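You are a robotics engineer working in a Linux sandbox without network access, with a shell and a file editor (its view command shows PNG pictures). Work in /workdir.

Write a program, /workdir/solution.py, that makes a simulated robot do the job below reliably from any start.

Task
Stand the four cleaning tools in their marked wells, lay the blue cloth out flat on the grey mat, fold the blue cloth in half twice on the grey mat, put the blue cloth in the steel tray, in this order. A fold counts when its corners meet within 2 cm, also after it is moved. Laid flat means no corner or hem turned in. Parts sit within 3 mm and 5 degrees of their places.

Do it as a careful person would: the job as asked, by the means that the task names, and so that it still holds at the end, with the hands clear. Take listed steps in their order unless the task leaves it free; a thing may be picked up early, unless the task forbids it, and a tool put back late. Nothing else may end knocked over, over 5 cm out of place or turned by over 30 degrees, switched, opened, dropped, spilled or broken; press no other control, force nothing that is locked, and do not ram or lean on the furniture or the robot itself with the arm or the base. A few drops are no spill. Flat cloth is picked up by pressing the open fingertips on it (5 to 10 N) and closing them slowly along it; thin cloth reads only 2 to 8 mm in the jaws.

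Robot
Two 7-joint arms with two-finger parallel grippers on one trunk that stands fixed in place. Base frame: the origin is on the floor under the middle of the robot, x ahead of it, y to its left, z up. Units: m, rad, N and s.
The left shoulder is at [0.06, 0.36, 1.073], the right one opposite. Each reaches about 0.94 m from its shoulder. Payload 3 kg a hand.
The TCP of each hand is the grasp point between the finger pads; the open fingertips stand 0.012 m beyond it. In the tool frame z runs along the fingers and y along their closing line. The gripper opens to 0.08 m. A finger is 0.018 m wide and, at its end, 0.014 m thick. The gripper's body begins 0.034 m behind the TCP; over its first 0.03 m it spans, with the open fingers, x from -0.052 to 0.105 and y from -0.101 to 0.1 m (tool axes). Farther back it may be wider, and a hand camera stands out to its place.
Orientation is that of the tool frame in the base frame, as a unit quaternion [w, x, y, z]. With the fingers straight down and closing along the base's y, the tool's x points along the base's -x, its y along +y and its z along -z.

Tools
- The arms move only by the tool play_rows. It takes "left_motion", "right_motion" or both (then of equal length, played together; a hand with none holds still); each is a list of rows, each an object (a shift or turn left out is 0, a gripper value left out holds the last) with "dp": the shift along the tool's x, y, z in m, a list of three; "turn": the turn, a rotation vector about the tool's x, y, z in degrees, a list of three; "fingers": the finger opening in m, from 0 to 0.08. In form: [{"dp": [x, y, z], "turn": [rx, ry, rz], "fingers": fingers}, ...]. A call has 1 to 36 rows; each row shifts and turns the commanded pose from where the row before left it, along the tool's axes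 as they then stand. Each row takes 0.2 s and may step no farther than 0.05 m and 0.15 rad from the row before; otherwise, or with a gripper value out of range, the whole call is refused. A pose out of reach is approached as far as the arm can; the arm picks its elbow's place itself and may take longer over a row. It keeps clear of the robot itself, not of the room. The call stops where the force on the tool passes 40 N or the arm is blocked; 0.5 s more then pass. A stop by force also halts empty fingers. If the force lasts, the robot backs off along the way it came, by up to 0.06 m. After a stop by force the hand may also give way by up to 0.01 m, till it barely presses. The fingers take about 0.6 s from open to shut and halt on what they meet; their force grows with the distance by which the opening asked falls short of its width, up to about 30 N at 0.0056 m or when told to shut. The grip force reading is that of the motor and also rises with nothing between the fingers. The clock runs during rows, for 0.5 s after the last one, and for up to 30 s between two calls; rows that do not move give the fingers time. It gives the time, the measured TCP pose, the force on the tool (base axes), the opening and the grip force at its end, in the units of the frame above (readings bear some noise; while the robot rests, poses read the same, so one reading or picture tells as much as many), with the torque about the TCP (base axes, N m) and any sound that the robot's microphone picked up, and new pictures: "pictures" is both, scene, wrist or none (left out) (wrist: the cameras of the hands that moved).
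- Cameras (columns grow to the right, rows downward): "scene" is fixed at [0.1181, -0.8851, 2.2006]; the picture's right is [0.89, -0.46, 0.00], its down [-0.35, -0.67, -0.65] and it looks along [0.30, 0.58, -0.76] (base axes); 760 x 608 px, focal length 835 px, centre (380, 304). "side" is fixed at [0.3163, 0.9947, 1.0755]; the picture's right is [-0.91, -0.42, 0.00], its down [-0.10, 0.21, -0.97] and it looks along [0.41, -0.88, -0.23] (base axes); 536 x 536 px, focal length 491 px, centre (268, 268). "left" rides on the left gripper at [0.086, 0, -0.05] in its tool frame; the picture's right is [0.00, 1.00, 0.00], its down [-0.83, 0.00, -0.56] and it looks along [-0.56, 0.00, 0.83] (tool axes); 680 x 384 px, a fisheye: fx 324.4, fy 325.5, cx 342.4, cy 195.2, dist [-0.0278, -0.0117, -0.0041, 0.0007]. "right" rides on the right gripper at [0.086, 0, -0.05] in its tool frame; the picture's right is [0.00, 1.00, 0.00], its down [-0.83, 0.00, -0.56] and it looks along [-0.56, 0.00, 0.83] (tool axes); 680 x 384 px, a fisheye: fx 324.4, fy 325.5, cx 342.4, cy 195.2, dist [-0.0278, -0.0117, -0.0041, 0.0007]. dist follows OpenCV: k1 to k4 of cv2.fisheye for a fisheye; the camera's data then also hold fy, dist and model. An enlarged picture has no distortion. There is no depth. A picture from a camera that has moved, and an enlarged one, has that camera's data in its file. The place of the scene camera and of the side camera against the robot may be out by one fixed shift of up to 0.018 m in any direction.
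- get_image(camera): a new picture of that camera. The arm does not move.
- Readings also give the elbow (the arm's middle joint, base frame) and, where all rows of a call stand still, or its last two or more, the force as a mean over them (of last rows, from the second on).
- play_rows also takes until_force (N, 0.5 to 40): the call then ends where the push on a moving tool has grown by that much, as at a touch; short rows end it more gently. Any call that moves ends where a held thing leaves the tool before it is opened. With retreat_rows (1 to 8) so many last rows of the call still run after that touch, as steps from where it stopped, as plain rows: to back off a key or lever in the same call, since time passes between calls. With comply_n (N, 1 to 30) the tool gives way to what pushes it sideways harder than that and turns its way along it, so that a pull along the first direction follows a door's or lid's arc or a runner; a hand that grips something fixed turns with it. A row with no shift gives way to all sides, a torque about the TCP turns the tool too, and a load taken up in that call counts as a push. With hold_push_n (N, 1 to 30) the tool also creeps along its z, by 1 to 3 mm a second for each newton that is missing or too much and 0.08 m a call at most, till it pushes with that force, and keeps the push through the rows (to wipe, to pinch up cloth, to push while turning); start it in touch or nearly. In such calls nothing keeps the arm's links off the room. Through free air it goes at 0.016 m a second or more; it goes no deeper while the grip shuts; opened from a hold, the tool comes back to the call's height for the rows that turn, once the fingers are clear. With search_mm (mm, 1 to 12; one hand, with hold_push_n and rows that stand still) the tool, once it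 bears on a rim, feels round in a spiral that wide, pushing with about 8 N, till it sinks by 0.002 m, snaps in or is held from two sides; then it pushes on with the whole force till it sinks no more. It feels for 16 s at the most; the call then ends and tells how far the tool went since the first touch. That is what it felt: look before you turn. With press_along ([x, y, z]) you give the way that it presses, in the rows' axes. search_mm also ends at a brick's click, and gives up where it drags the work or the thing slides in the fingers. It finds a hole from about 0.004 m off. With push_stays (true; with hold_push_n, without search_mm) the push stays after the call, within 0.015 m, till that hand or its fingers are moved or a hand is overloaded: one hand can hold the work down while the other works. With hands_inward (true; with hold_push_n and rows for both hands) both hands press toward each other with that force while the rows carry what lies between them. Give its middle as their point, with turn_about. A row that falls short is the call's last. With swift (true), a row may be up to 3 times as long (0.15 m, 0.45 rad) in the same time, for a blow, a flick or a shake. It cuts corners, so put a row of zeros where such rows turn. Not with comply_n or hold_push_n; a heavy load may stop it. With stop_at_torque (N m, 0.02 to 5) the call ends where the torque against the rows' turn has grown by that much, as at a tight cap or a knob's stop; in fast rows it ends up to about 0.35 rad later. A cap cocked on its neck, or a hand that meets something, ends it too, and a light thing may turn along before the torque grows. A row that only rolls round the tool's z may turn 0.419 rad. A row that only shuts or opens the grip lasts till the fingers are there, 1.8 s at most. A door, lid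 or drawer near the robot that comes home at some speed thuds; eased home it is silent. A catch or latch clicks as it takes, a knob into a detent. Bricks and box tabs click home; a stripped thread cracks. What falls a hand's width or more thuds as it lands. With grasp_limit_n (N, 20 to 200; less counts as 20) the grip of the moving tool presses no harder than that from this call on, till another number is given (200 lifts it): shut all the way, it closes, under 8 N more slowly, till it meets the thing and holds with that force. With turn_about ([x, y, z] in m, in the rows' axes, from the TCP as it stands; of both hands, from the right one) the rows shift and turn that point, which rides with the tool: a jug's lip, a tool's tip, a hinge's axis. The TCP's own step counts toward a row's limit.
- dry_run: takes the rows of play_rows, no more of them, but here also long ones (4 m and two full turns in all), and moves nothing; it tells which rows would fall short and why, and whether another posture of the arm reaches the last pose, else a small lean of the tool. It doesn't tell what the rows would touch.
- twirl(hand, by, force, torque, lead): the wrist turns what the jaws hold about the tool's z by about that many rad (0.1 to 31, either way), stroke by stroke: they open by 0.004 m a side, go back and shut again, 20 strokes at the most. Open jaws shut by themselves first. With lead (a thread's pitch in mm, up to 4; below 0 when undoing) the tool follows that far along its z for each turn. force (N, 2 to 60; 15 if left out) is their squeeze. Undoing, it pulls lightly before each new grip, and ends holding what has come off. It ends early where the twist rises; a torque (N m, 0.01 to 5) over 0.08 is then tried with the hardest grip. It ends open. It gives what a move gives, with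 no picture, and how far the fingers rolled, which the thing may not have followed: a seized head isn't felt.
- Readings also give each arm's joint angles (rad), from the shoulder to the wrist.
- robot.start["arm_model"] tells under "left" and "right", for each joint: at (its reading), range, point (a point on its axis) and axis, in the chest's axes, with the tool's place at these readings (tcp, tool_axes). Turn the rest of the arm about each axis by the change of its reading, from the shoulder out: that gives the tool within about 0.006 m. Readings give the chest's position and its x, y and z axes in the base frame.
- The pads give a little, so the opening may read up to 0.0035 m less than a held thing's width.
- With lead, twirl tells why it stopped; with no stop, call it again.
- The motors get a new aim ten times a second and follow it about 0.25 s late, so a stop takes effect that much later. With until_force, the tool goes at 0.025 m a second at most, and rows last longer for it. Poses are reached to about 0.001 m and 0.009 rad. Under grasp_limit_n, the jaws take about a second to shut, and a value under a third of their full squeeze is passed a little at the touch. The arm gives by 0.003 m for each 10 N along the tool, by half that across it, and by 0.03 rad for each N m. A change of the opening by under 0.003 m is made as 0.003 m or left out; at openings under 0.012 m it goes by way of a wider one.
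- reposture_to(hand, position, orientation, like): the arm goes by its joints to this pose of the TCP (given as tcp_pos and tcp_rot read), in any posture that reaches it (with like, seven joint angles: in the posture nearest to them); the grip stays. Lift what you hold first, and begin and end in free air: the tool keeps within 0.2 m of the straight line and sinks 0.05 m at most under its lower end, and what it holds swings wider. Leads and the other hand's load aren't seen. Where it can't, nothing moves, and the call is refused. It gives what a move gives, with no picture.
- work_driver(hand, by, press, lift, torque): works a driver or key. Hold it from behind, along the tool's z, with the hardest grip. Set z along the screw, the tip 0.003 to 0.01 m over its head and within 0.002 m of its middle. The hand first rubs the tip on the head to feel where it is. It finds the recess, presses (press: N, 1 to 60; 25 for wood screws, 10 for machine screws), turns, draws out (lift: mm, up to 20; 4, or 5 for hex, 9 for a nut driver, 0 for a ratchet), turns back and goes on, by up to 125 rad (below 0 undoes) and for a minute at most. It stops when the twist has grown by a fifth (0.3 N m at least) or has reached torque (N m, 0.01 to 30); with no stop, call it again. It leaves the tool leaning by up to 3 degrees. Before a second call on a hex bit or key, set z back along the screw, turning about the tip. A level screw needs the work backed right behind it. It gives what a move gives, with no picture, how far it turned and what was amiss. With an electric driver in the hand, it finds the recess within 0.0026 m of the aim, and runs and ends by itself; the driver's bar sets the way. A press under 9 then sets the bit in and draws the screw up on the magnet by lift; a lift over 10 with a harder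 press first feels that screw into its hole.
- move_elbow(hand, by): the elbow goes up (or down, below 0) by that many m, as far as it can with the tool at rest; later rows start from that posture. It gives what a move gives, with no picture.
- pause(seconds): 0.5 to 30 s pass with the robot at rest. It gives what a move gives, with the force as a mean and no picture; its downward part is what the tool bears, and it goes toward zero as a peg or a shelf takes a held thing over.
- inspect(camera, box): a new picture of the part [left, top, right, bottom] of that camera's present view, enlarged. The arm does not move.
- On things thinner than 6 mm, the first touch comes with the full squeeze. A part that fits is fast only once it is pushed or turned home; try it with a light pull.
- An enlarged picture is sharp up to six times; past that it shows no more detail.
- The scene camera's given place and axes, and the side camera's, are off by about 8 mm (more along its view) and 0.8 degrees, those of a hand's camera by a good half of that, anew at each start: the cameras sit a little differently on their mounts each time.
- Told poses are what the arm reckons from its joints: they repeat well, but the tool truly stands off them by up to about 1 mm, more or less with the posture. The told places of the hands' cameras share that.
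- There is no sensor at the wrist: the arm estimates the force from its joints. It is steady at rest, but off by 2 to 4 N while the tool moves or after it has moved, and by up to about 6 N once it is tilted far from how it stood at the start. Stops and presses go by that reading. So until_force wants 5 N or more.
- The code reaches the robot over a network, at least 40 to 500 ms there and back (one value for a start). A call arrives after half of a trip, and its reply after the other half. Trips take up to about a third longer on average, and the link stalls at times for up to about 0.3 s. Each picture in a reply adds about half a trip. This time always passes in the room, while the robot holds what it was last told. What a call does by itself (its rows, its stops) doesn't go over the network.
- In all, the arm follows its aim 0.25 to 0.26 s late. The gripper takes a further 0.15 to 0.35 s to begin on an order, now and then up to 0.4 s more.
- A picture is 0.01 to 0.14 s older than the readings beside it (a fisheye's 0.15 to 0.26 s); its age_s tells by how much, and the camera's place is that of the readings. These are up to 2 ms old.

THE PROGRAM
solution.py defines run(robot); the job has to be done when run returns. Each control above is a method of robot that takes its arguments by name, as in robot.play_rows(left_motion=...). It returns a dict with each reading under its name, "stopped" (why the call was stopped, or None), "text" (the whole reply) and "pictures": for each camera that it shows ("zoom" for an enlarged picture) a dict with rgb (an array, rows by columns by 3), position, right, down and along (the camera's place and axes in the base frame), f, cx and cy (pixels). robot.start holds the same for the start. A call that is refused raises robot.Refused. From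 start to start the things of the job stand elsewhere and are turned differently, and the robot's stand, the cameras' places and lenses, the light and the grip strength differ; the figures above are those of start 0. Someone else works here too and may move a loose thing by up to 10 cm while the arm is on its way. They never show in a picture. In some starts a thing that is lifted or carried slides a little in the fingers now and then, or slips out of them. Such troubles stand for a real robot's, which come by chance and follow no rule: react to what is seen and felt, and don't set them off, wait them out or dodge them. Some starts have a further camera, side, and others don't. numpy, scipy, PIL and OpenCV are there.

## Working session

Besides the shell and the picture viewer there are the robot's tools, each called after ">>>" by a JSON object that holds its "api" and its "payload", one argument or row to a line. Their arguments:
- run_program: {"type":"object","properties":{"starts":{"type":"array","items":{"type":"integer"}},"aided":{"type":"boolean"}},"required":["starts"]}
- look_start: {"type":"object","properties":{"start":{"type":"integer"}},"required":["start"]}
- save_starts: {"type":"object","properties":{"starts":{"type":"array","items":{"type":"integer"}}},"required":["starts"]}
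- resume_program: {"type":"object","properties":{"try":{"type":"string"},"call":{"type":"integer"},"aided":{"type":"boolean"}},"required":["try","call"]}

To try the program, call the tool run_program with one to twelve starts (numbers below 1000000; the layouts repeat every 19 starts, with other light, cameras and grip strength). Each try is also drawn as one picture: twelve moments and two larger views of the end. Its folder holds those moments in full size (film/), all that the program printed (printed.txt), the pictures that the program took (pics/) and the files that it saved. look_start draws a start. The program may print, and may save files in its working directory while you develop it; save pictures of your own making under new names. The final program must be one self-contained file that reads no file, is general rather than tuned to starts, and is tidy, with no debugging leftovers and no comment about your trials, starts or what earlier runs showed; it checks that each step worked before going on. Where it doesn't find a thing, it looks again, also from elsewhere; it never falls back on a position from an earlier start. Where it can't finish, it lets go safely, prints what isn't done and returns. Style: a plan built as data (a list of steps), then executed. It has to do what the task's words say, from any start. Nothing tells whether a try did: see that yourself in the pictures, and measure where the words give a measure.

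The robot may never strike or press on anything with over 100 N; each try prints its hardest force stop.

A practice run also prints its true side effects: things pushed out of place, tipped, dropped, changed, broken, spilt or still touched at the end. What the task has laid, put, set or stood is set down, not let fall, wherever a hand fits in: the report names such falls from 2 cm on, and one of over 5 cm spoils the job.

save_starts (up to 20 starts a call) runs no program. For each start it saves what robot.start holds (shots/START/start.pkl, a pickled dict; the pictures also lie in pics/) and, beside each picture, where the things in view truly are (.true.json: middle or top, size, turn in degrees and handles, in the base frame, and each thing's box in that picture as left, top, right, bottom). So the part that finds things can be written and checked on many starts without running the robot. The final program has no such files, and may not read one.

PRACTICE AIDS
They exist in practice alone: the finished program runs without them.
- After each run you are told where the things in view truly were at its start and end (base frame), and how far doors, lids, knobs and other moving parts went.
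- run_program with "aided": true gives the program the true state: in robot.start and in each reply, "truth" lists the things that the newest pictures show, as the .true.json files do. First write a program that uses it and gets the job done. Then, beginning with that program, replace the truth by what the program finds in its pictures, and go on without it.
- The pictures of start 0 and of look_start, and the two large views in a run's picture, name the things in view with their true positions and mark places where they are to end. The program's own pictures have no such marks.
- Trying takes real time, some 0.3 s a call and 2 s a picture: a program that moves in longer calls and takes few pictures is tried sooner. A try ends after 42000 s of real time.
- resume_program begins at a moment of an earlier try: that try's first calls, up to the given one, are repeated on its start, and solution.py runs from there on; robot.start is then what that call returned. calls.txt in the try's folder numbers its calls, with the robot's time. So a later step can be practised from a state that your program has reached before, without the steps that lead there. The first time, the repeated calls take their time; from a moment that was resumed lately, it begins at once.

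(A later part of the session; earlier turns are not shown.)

```bash
cd /workdir && cat dev/build.sh && dev/build.sh && python3 dev/smoke.py | tail -5 && wc solution.py && sed -n 1,420p solution.py
```

```text
#!/bin/bash
# build.sh [extra dev file]: concatenates dev/p/*.py (and the extra) into solution.py
cd /workdir; python3 - "$@" <<'PY'
import glob,sys,ast
s='\n\n'.join(open(f).read().rstrip('\n')+'\n' for f in sorted(glob.glob('dev/p/*.py'))+sys.argv[1:])
ast.parse(s); open('solution.py','w').write(s); print(s.count('\n'),'lines')
PY
date
1680 lines
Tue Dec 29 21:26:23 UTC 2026
The job is done.
101 calls 192 s
 1680 10121 84645 solution.py
"""Stands four cleaning tools in their wells, then lays out, folds and puts away a cloth.

Places are given as (x, y, height): x and y in the robot's base frame, the height above the
bench top. Lengths are in metres and angles in degrees. All is found with the hand cameras.
"""
import itertools
import re
from dataclasses import dataclass, field
from functools import cached_property, partial
from operator import itemgetter

import cv2
import numpy as np
from scipy.ndimage import gaussian_filter1d
from scipy.optimize import least_squares
from scipy.spatial.transform import Rotation

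X, Y, Z = np.eye(3)
HANDS = ("left", "right")
SIDE = {"left": 1, "right": -1}

SHOULDER = {hand: np.array([0.06, 0.36 * SIDE[hand], 1.073]) for hand in HANDS}
WRIST_REACH = 0.708             # farthest distance of the wrist from the shoulder
FINGERTIP = 0.012               # the fingertips stand this far beyond the TCP
USUAL_BENCH_HEIGHT = 0.74       # where the search for the bench top begins
WIDE_OPEN = 0.08
CAMERA = np.array([0.086, 0, -0.05])      # the hand camera's place in the hand
OUT_OF_REACH = "a pose is out of reach"


class Trouble(Exception):
    """A step did not work out."""


# ---------------------------------------------------------------------------- geometry

def vec(*values):
    return np.array(values, float)


def unit(v):
    return v / (np.linalg.norm(v, axis=-1, keepdims=True) + 1e-15)


def level(p):
    """The point of the bench top under p."""
    return vec(p[0], p[1], 0)


def apart(p, q):
    """Distance as seen from above."""
    return float(np.hypot(p[0] - q[0], p[1] - q[1]))


def heading(angle):
    return vec(np.cos(np.radians(angle)), np.sin(np.radians(angle)), 0)


def bearing(v):
    return float(np.degrees(np.arctan2(v[1], v[0])))


def wrap(angle, period=360):
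    return (angle + period / 2) % period - period / 2


def turned(rotation_vector):
    return Rotation.from_rotvec(rotation_vector, degrees=True).as_matrix()


@dataclass(frozen=True)
class Pose:
    """A hand's pose. At yaw 0 the fingers close along y and the camera is on the near side;
    the tilt is a level rotation vector that swings the fingers away from straight down."""
    at: np.ndarray
    yaw: float
    tilt: np.ndarray = field(default_factory=lambda: np.zeros(3))

    @staticmethod
    def of(at, axes, near_yaw):
        swing = np.cross(-Z, axes[:, 2])
        tilt = unit(swing) * np.degrees(np.arctan2(np.linalg.norm(swing), -axes[2, 2]))
        return Pose(at, near_yaw + wrap(bearing(turned(-tilt) @ -axes[:, 0]) - near_yaw), tilt)

    @cached_property
    def axes(self):
        return turned(self.tilt) @ turned(self.yaw * Z) @ np.diag([-1.0, 1.0, -1.0])

    def to(self, at):
        return Pose(at, self.yaw, self.tilt)

    def moved(self, shift):
        return self.to(self.at + shift)

    def at_height(self, height):
        return self.to(level(self.at) + height * Z)

    def leant(self, angle, toward):
        """The same pose with the fingers swung by an angle toward a bearing."""
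        return Pose(self.at, self.yaw, self.tilt + angle * np.cross(heading(toward), Z))

    def blend(self, other, share):
        return Pose(self.at + share * (other.at - self.at),
                    self.yaw + share * (other.yaw - self.yaw),
                    self.tilt + share * (other.tilt - self.tilt))


# ---------------------------------------------------------------------------- cameras

class View:
    """A picture of a hand camera, with the correction of that camera's mount."""

    def __init__(self, arms, hand, picture):
        self.arms, self.hand, self.picture = arms, hand, picture
        self.tool_axes = arms.pose(hand).axes
        self.rgb = np.asarray(picture["rgb"], np.float32)

    def camera(self):
        """The camera's place, and its axes (right, down, along) as columns."""
        mount, told = self.arms.mount[self.hand], self.picture
        place = told["position"] + self.tool_axes @ mount[:3] - self.arms.bench_height * Z
        axes = np.column_stack([told["right"], told["down"], told["along"]])
        return place, turned(self.tool_axes @ mount[3:]) @ axes

    def _lens(self, angle):
        return angle * np.polyval([*self.picture["dist"][::-1], 1], angle ** 2)

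    def pixels(self, points):
        place, axes = self.camera()
        x, y, z = np.moveaxis((points - place) @ axes, -1, 0)
        radius = np.hypot(x, y) + 1e-12
        scale = self._lens(np.minimum(np.arctan2(radius, z), 1.3)) / radius
        told = self.picture
        return np.stack([told["cx"] + told["f"] * x * scale,
                         told["cy"] + told["fy"] * y * scale], -1)

    def rays(self, pixels):
        told = self.picture
        x, y = (pixels[..., 0] - told["cx"]) / told["f"], (pixels[..., 1] - told["cy"]) / told["fy"]
        radius = np.hypot(x, y) + 1e-12
        table = np.linspace(0, 1.3, 400)
        angle = np.interp(radius, self._lens(table), table)
        scale = np.sin(angle) / radius
        return np.stack([x * scale, y * scale, np.cos(angle)], -1) @ self.camera()[1].T

    def points(self, pixels, height):
        """Where the pixels' rays meet a level plane."""
        place, rays = self.camera()[0], self.rays(pixels)
        return place + rays * ((height - place[2]) / rays[..., 2])[..., None]

    def shows(self, points):
        """Which points lie inside the lens's circle and are not hidden by the hand."""
        u, v = np.moveaxis(self.pixels(points), -1, 0)
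        u, rows = u - self.picture["cx"], self.rgb.shape[0]
        return ((np.hypot(u, v - self.picture["cy"]) < 325) & (v > 2)
                & (v < np.where(abs(u) < 70, rows - 12, 268)))

    def colours(self, points):
        """White-balanced colours at an array of points."""
        pixels = self.pixels(points).reshape(-1, 2)
        table = np.resize(pixels, (len(pixels) // 1000 + 1, 1000, 2)).astype(np.float32)
        colours = cv2.remap(self.rgb, table, None, cv2.INTER_LINEAR).reshape(-1, 3)[:len(pixels)]
        return colours.reshape(points.shape) / self.arms.grey[self.hand]


class Grid:
    """A level raster of points round a centre; rows run along x and columns along y."""

    def __init__(self, centre, reach_x, reach_y, step):
        self.step = step
        half_x, half_y = round(reach_x / step), round(reach_y / step)
        self.origin = centre - step * vec(half_x, half_y, 0)
        rows, columns = np.mgrid[:2 * half_x + 1, :2 * half_y + 1]
        self.points = self.place(rows, columns)

    def place(self, row, column):
        return self.origin + self.step * (np.multiply.outer(row, X) + np.multiply.outer(column, Y))

    def best(self, score):
        return self.place(*np.unravel_index(np.argmax(score), score.shape))


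# ---------------------------------------------------------------------------- arms

class Arms:
    """Moves both hands and takes their pictures."""

    def __init__(self, robot):
        self.robot, self.reply = robot, robot.start
        self.bench_height = USUAL_BENCH_HEIGHT
        self.mount = {hand: np.zeros(6) for hand in HANDS}
        self.grey = {hand: np.full(3, 140.0, np.float32) for hand in HANDS}
        self.yaw = dict.fromkeys(HANDS, 0.0)

    def pose(self, hand):
        w, x, y, z = self.reply[hand + "_tcp_rot"]
        axes = Rotation.from_quat([x, y, z, w]).as_matrix()
        return Pose.of(self.reply[hand + "_tcp_pos"] - self.bench_height * Z, axes, self.yaw[hand])

    def opening(self, hand):
        return self.reply[hand + "_opening"]

    def push(self, hand):
        return self.reply[hand + "_force"][2]

    def reaches(self, hand, pose, limit=WRIST_REACH):
        fingers = pose.axes[:, 2]
        arm = pose.at + self.bench_height * Z - 0.207 * fingers - SHOULDER[hand]
        along = arm @ fingers
        return np.hypot(along, np.linalg.norm(arm - along * fingers) - 0.088) < limit

    @staticmethod
    def allowed_yaw(hand, pose):
        """The yaw nearest to the pose's that the wrist allows, with some room to spare."""
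        limits = bearing(pose.at - SHOULDER[hand]) + SIDE[hand] * vec(-185, 100)
        return np.clip(pose.yaw, *sorted(limits))

    def in_reach(self, hand, pose):
        """The pose, leant outward no more than the arm needs."""
        outward = bearing(pose.at - SHOULDER[hand])
        for angle in range(0, 50, 2):
            if self.reaches(hand, pose.leant(angle, outward)):
                break
        return pose.leant(angle, outward)

    def play(self, rows, pictures="none", persist=False, **options):
        """Plays rows for one hand or both, and gives the reason if they were stopped. With
        persist, they go on when a hold seems lost: thin cloth hardly shows in the jaws."""
        done, total = 0, len(next(iter(rows.values())))
        while done < total:
            part = {hand + "_motion": motion[done:done + 36] for hand, motion in rows.items()}
            last = done + 36 >= total
            self.reply = self.robot.play_rows(**part, pictures=pictures if last else "none", **options)
            for hand in rows:       # the yaw is counted on past half a turn, from the rows' middle
                self.yaw[hand] -= sum(row["turn"][2] for row in part[hand + "_motion"] if "turn" in row) / 2
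                self.yaw[hand] = self.pose(hand).yaw
            stop = self.reply["stopped"] or (OUT_OF_REACH if "out of reach" in self.reply["text"] else None)
            row = re.search(r"row (\d+)", stop or "")
            if stop and not (persist and "left the tool" in stop):
                return stop
            done += int(row.group(1)) if row else 36
        return None

    def rows(self, ways, counts, fingers=None):
        """Rows that lead each hand through its poses, with at least so many rows a leg."""
        now = {hand: self.pose(hand) for hand in ways}
        rows = {hand: [] for hand in ways}
        for leg, count in enumerate(counts):
            for hand, way in ways.items():
                start, goal = now[hand], way[leg]
                angle = np.hypot(goal.yaw - start.yaw, np.linalg.norm(goal.tilt - start.tilt))
                count = max(count, int(np.linalg.norm(goal.at - start.at) / 0.048) + 1, int(angle / 7.5) + 1)
            for hand, way in ways.items():
                poses = [now[hand].blend(way[leg], k / count) for k in range(count + 1)]
                for before, after in zip(poses, poses[1:]):
                    turn = Rotation.from_matrix(before.axes.T @ after.axes).as_rotvec(degrees=True)
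                    row = {"dp": (before.axes.T @ (after.at - before.at)).tolist(), "turn": turn.tolist()}
                    rows[hand].append(row if fingers is None else {**row, "fingers": float(fingers)})
                now[hand] = way[leg]
        return rows

    def follow(self, ways, counts, fingers=None, roughly=False, **options):
        """Leads the hands through free air. A stop on the way is trouble, and so is a pose
        out of reach, unless it is enough to get there roughly."""
        stop = self.play(self.rows(ways, counts, fingers), **options)
        if stop and not (roughly and stop == OUT_OF_REACH):
            raise Trouble(stop)

    def move(self, goals, step=0.04, fingers=None, **options):
        count = max(np.linalg.norm(goal.at - self.pose(hand).at) for hand, goal in goals.items()) / step
        self.follow({hand: [goal] for hand, goal in goals.items()}, [int(count) + 1], fingers, **options)

    def reposture(self, hand, pose, joints):
        """Takes a hand to a pose through free air, in the posture nearest to some joint angles."""
        orientation = np.roll(Rotation.from_matrix(pose.axes).as_quat(), 1)
        self.reply = self.robot.reposture_to(hand=hand, position=(pose.at + self.bench_height * Z).tolist(),
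                                             orientation=orientation.tolist(), like=list(joints))
        self.yaw[hand] = pose.yaw
        if self.reply["stopped"]:
            raise Trouble(self.reply["stopped"])

    def rise(self, hands, height, fingers=None):
        low = [hand for hand in hands if self.pose(hand).at[2] < height - 0.005]
        if low:
            self.move({hand: self.in_reach(hand, self.pose(hand).at_height(height)) for hand in low},
                      0.03, fingers)

    def set_fingers(self, hands, opening, **options):
        self.play({hand: [{"fingers": float(opening)}] for hand in hands}, persist=True, **options)

    def press(self, hands, force):
        for _ in range(4):
            self.play({hand: [{}] * 4 for hand in hands}, persist=True, hold_push_n=force)
            if min(self.push(hand) for hand in hands) > 0.75 * force:
                return

    def look(self, hand):
        """A picture from where the hand is."""
        self.play({hand: [{}]}, pictures="wrist", persist=True)
        return View(self, hand, self.reply["pictures"][hand])

    def look_from(self, poses):
        """Pictures from a pose of one hand or of both, with the fingers out of the way."""
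        goals = {hand: self.in_reach(hand, Pose(pose.at, self.allowed_yaw(hand, pose), pose.tilt))
                 for hand, pose in poses.items()}
        self.move(goals, 0.048, WIDE_OPEN, roughly=True)
        self.play({hand: [{}] for hand in poses}, pictures="wrist")
        return [View(self, hand, self.reply["pictures"][hand]) for hand in poses]


# ---------------------------------------------------------------------------- the mat

MAT_HALF = vec(0.18, 0.175, 0)
MAT_TOP = 0.002


def brightness(colours):
    return colours.mean(-1)


def trace(view, points, normals, reach, tone, blur=0.001):
    """Looks to both sides of each point for the steepest fall of a tone along its normal.
    Gives the places found and the height of the fall, which is 0 where nothing can be seen."""
    step = 0.00025
    offsets = np.arange(-reach - 2 * blur, reach + 2 * blur, step)
    across = points[:, None] + offsets[:, None] * normals[:, None]
    sideways = np.cross(normals, Z)[:, None]
    profile = np.mean([tone(view.colours(across + k * blur * sideways)) for k in (-1, 0, 1)], 0)
    fall = -gaussian_filter1d(profile, blur / step, axis=1, order=1, mode="nearest") * 2.5 * blur / step
    fall[:, abs(offsets) > reach] = 0
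    peak = np.maximum(fall - 0.7 * fall.max(1, keepdims=True), 0) + 1e-9 * (fall == fall.max(1, keepdims=True))
    peak[abs(offsets - offsets[fall.argmax(1), None]) > 3 * blur] = 0
    found = points + (peak @ offsets / np.maximum(peak.sum(1), 1e-12))[:, None] * normals
    return found, fall.max(1) * view.shows(across).all(1)


def outline(centre, half, count):
    """Points along the sides of a rectangle that lies square to the robot, with their normals."""
    shares = np.linspace(-0.92, 0.92, count)
    normals = np.repeat([X, Y, -X, -Y], count, 0)
    return centre + half * (normals + np.tile(shares, 4)[:, None] * np.cross(Z, normals)), normals


def mosaic(views, grid, tone):
    """The middle value of a tone over all views that show each point; nan where none does."""
    layers = [np.ma.array(tone(view.colours(grid.points)), mask=~view.shows(grid.points)) for view in views]
    return np.ma.median(np.ma.array(layers), 0).filled(np.nan)


def find_shape(views, grid, rim, normals, turns, gap):
    """The place and turn at which a light shape with this rim stands out best from the dark
    bench, or None."""
    light = np.log(mosaic(views, grid, brightness) + 0.02)
    border = int(abs(rim).max() * 1.5 / grid.step)
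    rows, columns = light.shape
    light = np.pad(light, border, constant_values=np.nan)

    def beside(offset):
        row, column = border + np.rint(offset[:2] / grid.step).astype(int)
        return light[row:row + rows, column:column + columns]

    def contrast(turn):
        steps = [beside(point - gap * normal) - beside(point + gap * normal)
                 for point, normal in zip(rim @ turned(-turn * Z), normals @ turned(-turn * Z))]
        return np.nan_to_num(np.tanh(np.array(steps) / 0.4), nan=0.2).mean(0)

    score, turn = max(((contrast(turn), turn) for turn in turns), key=lambda pair: pair[0].max())
    return (level(grid.best(score)), turn) if score.max() > 0.55 else None


def find_mat(views):
    grid = Grid(vec(0.66, 0.12, MAT_TOP), 0.5, 0.6, 0.004)
    found = find_shape(views, grid, *outline(np.zeros(3), MAT_HALF, 16), [0], 0.006)
    return found and found[0]


def find_leaflet(views, mat):
    """Points on the instruction card that leans behind the mat, from its lower left corner."""
    rim = np.r_[np.outer(np.linspace(0.008, 0.3, 18), -Y), np.outer(np.linspace(0.006, 0.02, 6), X)]
    normals = np.repeat([-X, Y], [18, 6], 0)
    found = find_shape(views, Grid(mat + vec(0.28, 0.2, 0), 0.11, 0.3, 0.003), rim, normals, range(-12, 13, 2), 0.005)
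    corner, turn = found or (mat + vec(0.2, 0.36, 0), 0)
    along, up = np.mgrid[0:0.43:0.01, 0:0.27:0.01].reshape(2, -1, 1)
    return corner + (along * -Y + up * vec(0.55, 0, 1)) @ turned(-turn * Z)


def calibrate(arms, hand, views, mat, doubt):
    """Fits the camera's mount and the bench's height to the mat's edges in several views,
    and balances the camera's colours on the mat. The doubt is how far the mat's place may
    be out so far. Gives the middle of the mat."""
    prior = vec(*[0.005] * 3, *[0.6] * 3, doubt, doubt, doubt / 2)
    start = vec(*np.zeros(6), mat[0], mat[1], arms.bench_height)

    def adopt(values):
        arms.mount[hand], arms.bench_height = values[:6], values[8]
        return vec(values[6], values[7], MAT_TOP)

    def misses(values, edges):
        centre = adopt(values)
        return np.concatenate([((view.points(pixels, MAT_TOP) - centre - MAT_HALF * normals) * normals).sum(1)
                               for view, pixels, normals in edges])

    values = start
    for reach in (0.013, 0.005, 0.003):
        rim, normals = outline(adopt(values), MAT_HALF, 30)
        edges = []
        for view in views:
            found, fall = trace(view, rim, normals, reach, brightness)
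            good = (fall > 0.1) & (np.linalg.norm(rim - view.camera()[0], axis=1) < 0.55)
            edges.append((view, view.pixels(found[good]), normals[good]))
        values = least_squares(lambda v: np.r_[misses(v, edges) / 0.0005, (v - start) / prior],
                               values, loss="soft_l1", x_scale=prior).x
    left_over = abs(misses(values, edges))
    if len(left_over) < 100 or np.median(left_over) > 0.001:
        raise Trouble(f"the mat's edges do not fit in the {hand} camera")
    face = Grid(adopt(values), 0.15, 0.15, 0.01).points
    arms.grey[hand] = arms.grey[hand] * np.median(
        np.concatenate([view.colours(face)[view.shows(face)] for view in views]), 0)
    return level(values[6:8])
```

```bash
cd /workdir && cp solution.py dev/final_076.py && sed -n 420,860p solution.py
```

```text
# ---------------------------------------------------------------------------- finding tools and wells

@dataclass(frozen=True)
class Paint:
    """A colour by its hue, and by its ranges of saturation and brightness (the mat's is 1)."""
    hue: float
    leeway: float
    saturation: tuple
    light: tuple

    @property
    def weight(self):
        """How much it tells: white is found in many other places."""
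        return 1.0 if self.saturation[0] else 0.35

    def likeness(self, colours):
        light = brightness(colours) + 1e-6
        red, green, blue = np.moveaxis(colours, -1, 0) / (3 * light)
        a, b = red - (green + blue) / 2, 0.866 * (green - blue)
        off = wrap(np.degrees(np.arctan2(b, a)) - self.hue) / self.leeway
        saturation = np.hypot(a, b)
        paler = (saturation - saturation.clip(*self.saturation)) / (0.012 + 0.12 * self.saturation[0])
        darker = np.log(light / light.clip(*self.light)) / 0.14
        return np.exp(-np.square(off * off) - paler * paler - darker * darker)


RED = Paint(3, 10, (0.28, 1), (0.18, 1.1))
BROWN = Paint(23, 11, (0.2, 1), (0.12, 0.8))
YELLOW = Paint(56, 18, (0.17, 1), (0.28, 1.5))
GREEN = Paint(131, 14, (0.18, 1), (0.22, 1.1))
MINT = Paint(130, 42, (0.04, 0.1), (0.55, 1.7))
WHITE = Paint(0, 999, (0, 0.055), (0.62, 2.5))


@dataclass(frozen=True)
class Tool:
    """A round tool, as bands from its foot up: (top height, lower radius, upper radius, paint)."""
    name: str
    grip: float         # the height at which the fingers take it
    bands: tuple

    @property
    def length(self):
        return self.bands[-1][0]

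    @property
    def foot_radius(self):
        return self.bands[0][1]

    @property
    def opening(self):
        """How far the fingers open to pass down on both sides of it."""
        return 2 * self.radius_above(self.grip - FINGERTIP) + 0.016

    @property
    def mark(self):
        """The most colourful of its paints."""
        return max((band[3] for band in self.bands if band[3]), key=lambda paint: paint.saturation)

    def slices(self, step):
        """(height, radius, slope of the wall, paint) all along the tool."""
        bottom = 0
        for top, lower, upper, paint in self.bands:
            count, slope = int((top - bottom) / step) + 1, (upper - lower) / (top - bottom)
            for rise in (top - bottom) * (np.arange(count) + 0.5) / count:
                yield bottom + rise, lower + slope * rise, slope, paint
            bottom = top

    def rings(self):
        """(height, radius, paint, 1 if the paint lies above and else -1) where the colour changes."""
        yield 0.0013, self.foot_radius, self.bands[0][3], 1
        for (height, *_, below), (_, radius, _, above) in zip(self.bands, self.bands[1:]):
            if above is not below:
                yield (height, radius, below, -1) if above in (None, WHITE) else (height, radius, above, 1)

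    def radius_above(self, height):
        return max(radius for at, radius, *_ in self.slices(0.002) if at > height)

    def radius_near(self, height):
        return max(radius for at, radius, *_ in self.slices(0.002) if abs(at - height) < 0.016)

    def surface(self, stance):
        """Points all over the tool, for keeping clear of it."""
        first = unit(np.cross(stance.axis, vec(0.3, 0.9, 0.3)))
        around = turned(np.outer(range(0, 360, 60), stance.axis)) @ first
        circles = [part[:2] for part in self.slices(0.008)] + [(self.length, self.bands[-1][2])]
        return np.concatenate([stance.foot + height * stance.axis + radius * around for height, radius in circles])


TOOLS = (
    Tool("dust blower", 0.0925, (
        (0.020, 0.019, 0.019, RED), (0.027, 0.019, 0.0215, RED), (0.034, 0.0215, 0.023, RED),
        (0.043, 0.023, 0.0237, RED), (0.052, 0.0237, 0.023, RED), (0.061, 0.023, 0.0205, RED),
        (0.070, 0.0205, 0.0157, RED), (0.078, 0.0157, 0.007, RED), (0.115, 0.0057, 0.002, None))),
    Tool("dropper bottle", 0.077, (
        (0.0245, 0.015, 0.015, BROWN), (0.0507, 0.0153, 0.0153, WHITE), (0.057, 0.015, 0.015, BROWN),
        (0.0653, 0.015, 0.009, BROWN), (0.078, 0.009, 0.009, WHITE), (0.090, 0.009, 0.003, WHITE))),
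    Tool("swab tube", 0.090, (
        (0.0357, 0.011, 0.011, WHITE), (0.0606, 0.0113, 0.0113, MINT), (0.086, 0.011, 0.011, WHITE),
        (0.098, 0.012, 0.012, GREEN))),
    Tool("lens brush", 0.0725, (
        (0.064, 0.008, 0.008, YELLOW), (0.077, 0.0054, 0.0054, None), (0.092, 0.005, 0.0075, None),
        (0.103, 0.0075, 0.004, None))),
)
WELL_RIM = 0.024
WELL_FLOOR = 0.006
WELL_ROOM = 0.003       # from a tool's foot to the middle of its well's wall
WHOLE = (0, 1)          # the range of heights on a tool that takes in all of it


@dataclass(frozen=True)
class Stance:
    """Where a tool's foot is and which way its top points; or many such guesses."""
    foot: np.ndarray
    axis: np.ndarray

    def __getitem__(self, index):
        return Stance(self.foot[index], self.axis[index])

    @property
    def upright(self):
        return self.axis[2] > 0.97

    def at(self, height):
        return self.foot + height * self.axis

    @staticmethod
    def all_of(feet, axes):
        feet, axes = np.broadcast_arrays(feet, axes)
        return Stance(feet.reshape(-1, 3), axes.reshape(-1, 3))

    def shifted(self, reach, step):
        return Stance.all_of(Grid(self.foot, reach, reach, step).points, self.axis)

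    def in_hand(self, pose):
        return Stance((self.foot - pose.at) @ pose.axes, self.axis @ pose.axes)

    def in_room(self, pose):
        return Stance(pose.at + self.foot @ pose.axes.T, self.axis @ pose.axes.T)

    def seen_from(self, view):
        """Unit vectors across the tool: toward the camera and sideways."""
        side = unit(np.cross(self.axis, view.camera()[0] - self.foot))
        return np.cross(side, self.axis), side


def paint_match(view, tool, guesses, heights=WHOLE):
    """How well the tool's paints show on each guess and not beside it; nan if out of sight."""
    front, side = guesses.seen_from(view)
    scores, in_sight = {}, []
    for height, radius, _, paint in tool.slices(0.0095):
        if paint and heights[0] <= height < heights[1]:
            middle = guesses.at(height)
            points = np.stack([middle + radius * (0.87 * front + k * 0.5 * side) for k in (-1, 1)]
                              + [middle + k * (1.2 * radius + 0.005) * side for k in (-1, 1)], 1)
            like = paint.likeness(view.colours(points))
            scores.setdefault(paint, []).append(like[:, :2].mean(1) * (1 - 0.6 * paint.weight * like[:, 2:].mean(1)))
            in_sight.append(view.shows(middle))
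    score = np.average([np.log(np.mean(part, 0) + 0.05) for part in scores.values()], 0,
                       [paint.weight for paint in scores])
    return np.where(np.all(in_sight, 0), np.exp(score), np.nan)


def edge_match(view, tool, guesses, heights=WHOLE, sides=(-1, 1)):
    """How sharply the tool's paints end at each guess's outline and rings."""
    camera, (front, side) = view.camera()[0], guesses.seen_from(view)
    distance, above = (((camera - guesses.foot) * way).sum(1, keepdims=True) for way in (front, guesses.axis))
    edges = []      # (height, offset from the axis, direction into the paint, paint)
    for height, radius, slope, paint in tool.slices(0.007):
        forward = ((radius + slope * (above - height)) / distance).clip(-1, 1)
        for k in sides if paint else ():
            outward = forward * front + k * np.sqrt(1 - forward ** 2) * side
            edges.append((height, radius * outward, unit(slope * guesses.axis - outward), paint))
    for height, radius, paint, way in tool.rings():
        for angle in np.radians(np.linspace(-55, 55, 11)):
            outward = np.cos(angle) * front + np.sin(angle) * side
            along = np.cross(guesses.axis, outward)
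            inward = way * unit(np.cross(camera - guesses.at(height) - radius * outward, along))
            edges.append((height, radius * outward, inward, paint))
    edges = [edge for edge in edges if heights[0] <= edge[0] < heights[1]]
    points = np.stack([guesses.at(height) + out for height, out, *_ in edges], 1)
    inward = np.stack([edge[2] for edge in edges], 1) * np.linalg.norm(camera - points, axis=-1, keepdims=True)
    deep, inner, outer = (view.colours(points + angle * inward) for angle in (0.009, 0.0025, -0.0025))
    like = np.stack([edge[3].likeness(deep[:, k]) for k, edge in enumerate(edges)], 1)
    change = np.linalg.norm(outer - deep, axis=-1) - np.linalg.norm(inner - deep, axis=-1)
    return ((0.2 + like) * np.tanh(change / 0.3) * view.shows(points)).mean(1)


def match(view, tool, guesses, heights=WHOLE):
    return np.nan_to_num(paint_match(view, tool, guesses, heights)) + edge_match(view, tool, guesses, heights)


def best_match(views, tool, guesses, heights=WHOLE):
    """The guess whose paints fit best, and how well; the worst of three or more views is excused."""
    scores = np.sort([paint_match(view, tool, guesses, heights) for view in views], 0)
    count = np.isfinite(scores).sum(0)
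    scores[0, count > 2] = np.nan
    score = np.nansum(scores, 0) / np.maximum(count - (count > 2), min(2, len(views)))
    return guesses[np.argmax(score)], score.max()


def fit_level(views, tool, stance, heights=WHOLE, reach=0.004):
    """Shifts a stance a little, without raising or turning it, onto the tool's outline."""
    for reach, step in ((reach, 0.0006), (0.0009, 0.00015)):
        guesses = stance.shifted(reach, step)
        stance = guesses[np.argmax(sum(match(view, tool, guesses, heights) for view in views))]
    return stance


def fit_freely(views, tool, stance):
    """Moves both ends of a stance onto the tool, in smaller and smaller steps."""
    chance = np.random.default_rng(0)
    for spread in np.geomspace(0.006, 0.0004, 14):
        ends = np.array([stance.foot, stance.foot + tool.length * stance.axis])
        ends = ends + spread * (chance.normal(size=(400, 1, 3)) + chance.normal(size=(400, 2, 3))) / 2
        guesses = Stance(ends[:, 0], unit(ends[:, 1] - ends[:, 0]))
        stance = guesses[np.argmax(sum(match(view, tool, guesses) for view in views))]
    return stance


def fit_held(view, tool, pose, held):
    """The stance in the hand of a tool that may have slid or swung between the fingers.
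    It is taken to be unchanged unless another stance fits clearly better."""
    height = -held.foot @ held.axis
    pivot, best, scores = held.foot + height * held.axis, np.zeros(3), []
    for steps, counts in (((0.0005, 0.4, 0.0005), (2, 2, 3)), ((0.001, 0.7, 0.0007), (18, 20, 2)),
                          ((0.0003, 0.15, 0.0002), (4, 5, 4))):
        changes = best + steps * np.array(list(itertools.product(*(range(-n, n + 1) for n in counts))))
        slide, swing, aside = changes.T[..., None]
        axes = turned(swing * Y) @ held.axis
        guesses = Stance(pivot + aside * Y - (height + slide) * axes, axes)
        score = edge_match(view, tool, guesses.in_room(pose), (0, tool.grip - 0.003), sides=())
        best = changes[np.argmax(score)]
        scores.append(score.max())
    return Stance(guesses.foot[np.argmax(score)] - best[2] * Y, axes[np.argmax(score)]) \
        if scores[-1] > 1.2 * scores[0] else held


def right_way_round(views, tool, stance):
    """Where the paints look alike from both ends, the bare part tells which is the top."""
    bare = [height for height, *_, paint in tool.slices(0.004) if not paint]

    def merit(guess):
        middles = guess.foot + np.outer(bare, guess.axis)
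        changes = [[0]]
        for view in views:
            side = 0.011 * guess.seen_from(view)[1]
            around = view.colours(middles + np.array([side, -side, 0.045 * guess.axis])[:, None])
            changes.append(np.linalg.norm(around - view.colours(middles), axis=-1).min(0)[view.shows(middles)])
        return 2 * np.concatenate(changes).clip(0, 0.4).mean() + outline_score(views, tool, guess)

    if not bare:
        return stance
    return max(stance, fit_freely(views, tool, Stance(stance.at(bare[0]), -stance.axis)), key=merit)


def outline_score(views, tool, stance):
    return np.mean([edge_match(view, tool, stance[None])[0] for view in views])


def fallen_guesses(views, tool, grid):
    """Sets of stances near where the tool's colour shows: first lying, then propped up."""
    shown = np.mean([tool.mark.likeness(view.colours(grid.points + 0.012 * Z)) * view.shows(grid.points)
                     for view in views], 0)
    nearby = grid.points[cv2.dilate(shown, np.ones((25, 25))) > min(0.3, 0.9 * shown.max())]
    for slope in np.radians([0, 20, -20]):
        axes = np.array([np.cos(slope) * heading(angle) + np.sin(slope) * Z for angle in range(0, 360, 12)])
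        height = tool.radius_above(0) * np.cos(slope) + tool.length / 2 * abs(np.sin(slope))
        middles = nearby[::len(nearby) // 2000 + 1, None] + height * Z
        yield Stance.all_of(middles - tool.length / 2 * axes, axes)


def find_tool(views, tool, grid):
    """A tool's stance, upright or fallen, and how well it shows: 1 at the least for a true find."""
    found, colour_fit = (None, 0), 0
    for tries, guesses in enumerate(itertools.chain([Stance.all_of(grid.points, Z)],
                                                    fallen_guesses(views, tool, grid))):
        stance, score = best_match(views, tool, guesses)
        if score > max(0.3, colour_fit - 0.3):
            clear = [view for view in views if paint_match(view, tool, stance[None])[0] > 0.25]
            stance = (fit_freely if tries else fit_level)(clear, tool, stance)
            if stance.axis[2] < 0.5:
                stance = right_way_round(clear, tool, stance)
            score = max(score, best_match(views, tool, stance[None])[1])
            merit = score + outline_score(clear, tool, stance) - 0.04 * tries
            if merit > found[1] and min(stance.foot[2], stance.at(tool.length)[2]) > -0.008:
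                found, colour_fit = (stance, merit), score
        if found[1] > 1.55:
            break
    return found


def find_well(views, tool, centre, reach, step, half=np.zeros(3)):
    """The middle of the light rim that suits a tool's foot, and how clearly it shows.
    Given a direction, only the half of the rim on that side is used."""
    radius = tool.foot_radius + WELL_ROOM
    size = radius + 0.005
    grid = Grid(level(centre) + WELL_RIM * Z, reach[0] + size, reach[1] + size, step)
    around = Grid(np.zeros(3), size, size, step).points
    ring = np.linalg.norm(around, axis=-1) - radius
    parts = [np.exp(-((ring - offset) / 0.0008) ** 2) * (around @ half >= 0) for offset in (0, -0.003, 0.003)]
    light = np.nan_to_num(np.log(mosaic(views, grid, brightness).clip(0.3, 1.25)))
    rim, inside, outside = (cv2.filter2D(light, -1, part / part.sum()) for part in parts)
    score = rim - 0.5 * (inside + outside) - 0.2 * abs(inside - outside)
    score[(abs(grid.points - centre)[..., :2] > reach).any(-1)] = -1
    return level(grid.best(score)), score.max()


# ---------------------------------------------------------------------------- the survey

OVERVIEWS = (Pose(vec(0.5, 0.18, 0.41), 0), Pose(vec(0.4, 0.1, 0.45), 0), Pose(vec(0.6, 0.25, 0.41), 0))
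MAT_VIEWS = {   # from the middle of the mat
    "left": (Pose(vec(0, 0.14, 0.28), -175).leant(25, 0), Pose(vec(-0.03, 0.2, 0.26), -90).leant(20, 90),
             Pose(vec(-0.06, 0.2, 0.2), -10).leant(20, 170), Pose(vec(-0.1, 0.1, 0.26), 0),
             Pose(vec(-0.04, 0.16, 0.26), 80)),
    "right": (Pose(vec(0, -0.1, 0.28), 190).leant(25, 20), Pose(vec(-0.08, -0.16, 0.24), 90).leant(20, -90),
              Pose(vec(-0.1, -0.06, 0.24), -40), Pose(vec(-0.14, -0.14, 0.26), 0)),
}
PARKED = {"left": Pose(vec(-0.2, 0.3, 0.28), -45), "right": Pose(vec(-0.15, -0.42, 0.28), 45)}


@dataclass
class Scene:
    """What is known of the bench."""
    mat: np.ndarray = None
    leaflet: np.ndarray = None
    wells: dict = field(default_factory=dict)
    stances: dict = field(default_factory=dict)
    cloth: "Outline" = None
    tray: tuple = None          # its middle and its turn
    edge: float = None          # the y of the bench's right edge

    def obstacles(self, but=None):
        rims = [well + (tool.foot_radius + 0.0045) * heading(angle) + height * Z
                for tool, well in self.wells.items() for angle in range(0, 360, 30) for height in (0.01, WELL_RIM)]
        tools = [tool.surface(stance) for tool, stance in self.stances.items() if tool is not but]
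        return np.concatenate([self.leaflet, rims, *tools])


def look_round(arms, hand, mat, poses):
    return [view for pose in poses for view in arms.look_from({hand: pose.moved(mat)})]


def survey(arms, scene):
    """Finds the mat, sets the left camera right by it, and finds the wells and the leaflet."""
    arms.rise(HANDS, 0.36)
    arms.move({"right": Pose(vec(0.4, -0.36, 0.38), 0)})
    for pose in OVERVIEWS:
        mat = find_mat(arms.look_from({"left": pose}))
        if mat is not None:
            break
    else:
        raise Trouble("the mat is not to be seen")
    views = look_round(arms, "left", mat, MAT_VIEWS["left"])
    scene.mat = calibrate(arms, "left", views, mat, 0.03)
    scene.leaflet = find_leaflet(views, scene.mat)
    for tool in TOOLS:
        scene.wells[tool], clearness = find_well(views, tool, scene.mat + 0.26 * Y, (0.18, 0.07), 0.0005)
        if clearness < 0.15:
            raise Trouble(f"the well of the {tool.name} is not to be seen")


def park(arms, scene, hands):
    arms.rise(hands, 0.16)
    arms.move({hand: PARKED[hand].moved(scene.mat) for hand in hands}, 0.048)


def set_right_camera(arms, scene):
    park(arms, scene, ["left"])
    calibrate(arms, "right", look_round(arms, "right", scene.mat, MAT_VIEWS["right"][::-1]), scene.mat, 0.0007)


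# ---------------------------------------------------------------------------- standing the tools

TOOL_SEARCHES = (   # views, and the middle and reach of the area searched, from the middle of the mat
    ((Pose(vec(0.1, 0.26, 0.3), 90), Pose(vec(-0.12, 0.26, 0.3), 90), Pose(vec(-0.16, 0.35, 0.3), 0)),
     vec(0.05, 0.33, 0), (0.3, 0.18)),
    ((Pose(vec(0.02, 0.35, 0.32), 0), Pose(vec(0, 0.36, 0.32), -90), Pose(vec(-0.16, 0.36, 0.32), -90)),
     vec(0.05, 0.24, 0), (0.32, 0.32)),
    ((Pose(vec(-0.2, 0.05, 0.36), 0), Pose(vec(0, 0.05, 0.36), 0), Pose(vec(0, 0.1, 0.36), -90),
      Pose(vec(0, 0.46, 0.36), 90), Pose(vec(-0.15, 0.5, 0.36), 0)),
     vec(0.05, 0.2, 0), (0.34, 0.55)),
)
CLOSE_VIEWS = (Pose(vec(0, 0.02, 0.19), -90), Pose(vec(0, 0, 0.19), 0), Pose(vec(0, -0.02, 0.19), 80))
ABOVE_RIM = (0.026, 1)  # the heights on a tool that show when it stands in its well
OVER_TOOLS = 0.15       # a height at which the fingers pass over all the tools
BODY = vec(-0.052, 0, -0.3), vec(0.105, 0.101, -0.034)


def clearance(pose, opening, points):
    """The least distance between the hand and some points; below 0 if one is inside."""
    local = (points - pose.at) @ pose.axes
    local[:, 1] = abs(local[:, 1])
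    flare = 0.5 * np.clip(FINGERTIP - local[:, 2:], 0, 0.046) * Y
    finger = vec(-0.01, opening / 2, -0.034), vec(0.01, opening / 2 + 0.014, FINGERTIP) + flare
    gaps = [np.maximum(low - local, local - high) for low, high in (BODY, finger)]
    return min((np.linalg.norm(gap.clip(0), axis=1) + gap.max(1).clip(None, 0)).min() for gap in gaps)


def lowest(pose):
    """The height of the lowest corner of the hand's body."""
    return min((pose.at + pose.axes @ vec(end[0], 0, BODY[1][2]))[2] for end in BODY)


def setting_pose(goal, held, yaw):
    """The pose in which the hand gives a held tool a stance."""
    plumb = Pose(np.zeros(3), yaw)
    axes = Rotation.align_vectors([goal.axis], [held.in_room(plumb).axis])[0].as_matrix() @ plumb.axes
    return Pose.of(goal.foot - axes @ held.foot, axes, yaw)


def distance_to_line(points, start, end):
    along = np.clip((points - start) @ (end - start) / np.sum((end - start) ** 2), 0, 1)
    return np.linalg.norm(points - start - np.outer(along, end - start), axis=1).min()


class Racking:
    """Stands the tools in their wells, with the left hand."""

    def __init__(self, arms, scene):
        self.arms, self.scene = arms, scene

    @property
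    def pose(self):
        return self.arms.pose("left")

    def seat(self, tool):
        return Stance(self.scene.wells[tool] + WELL_FLOOR * Z, Z)

    def seated(self, tool):
        return tool in self.scene.stances and np.allclose(self.scene.stances[tool].foot, self.seat(tool).foot)

    def grounded(self, foot):
        """An upright stance on the bench, on the mat or on the plate that bears the wells."""
        wells = np.array(list(self.scene.wells.values()))
        on_plate = ((wells.min(0) - 0.035 < foot) & (foot < wells.max(0) + 0.035))[:2].all()
        on_mat = (abs(foot - self.scene.mat) < MAT_HALF)[:2].all()
        return Stance(level(foot) + (WELL_FLOOR * on_plate + MAT_TOP * on_mat) * Z, Z)
```

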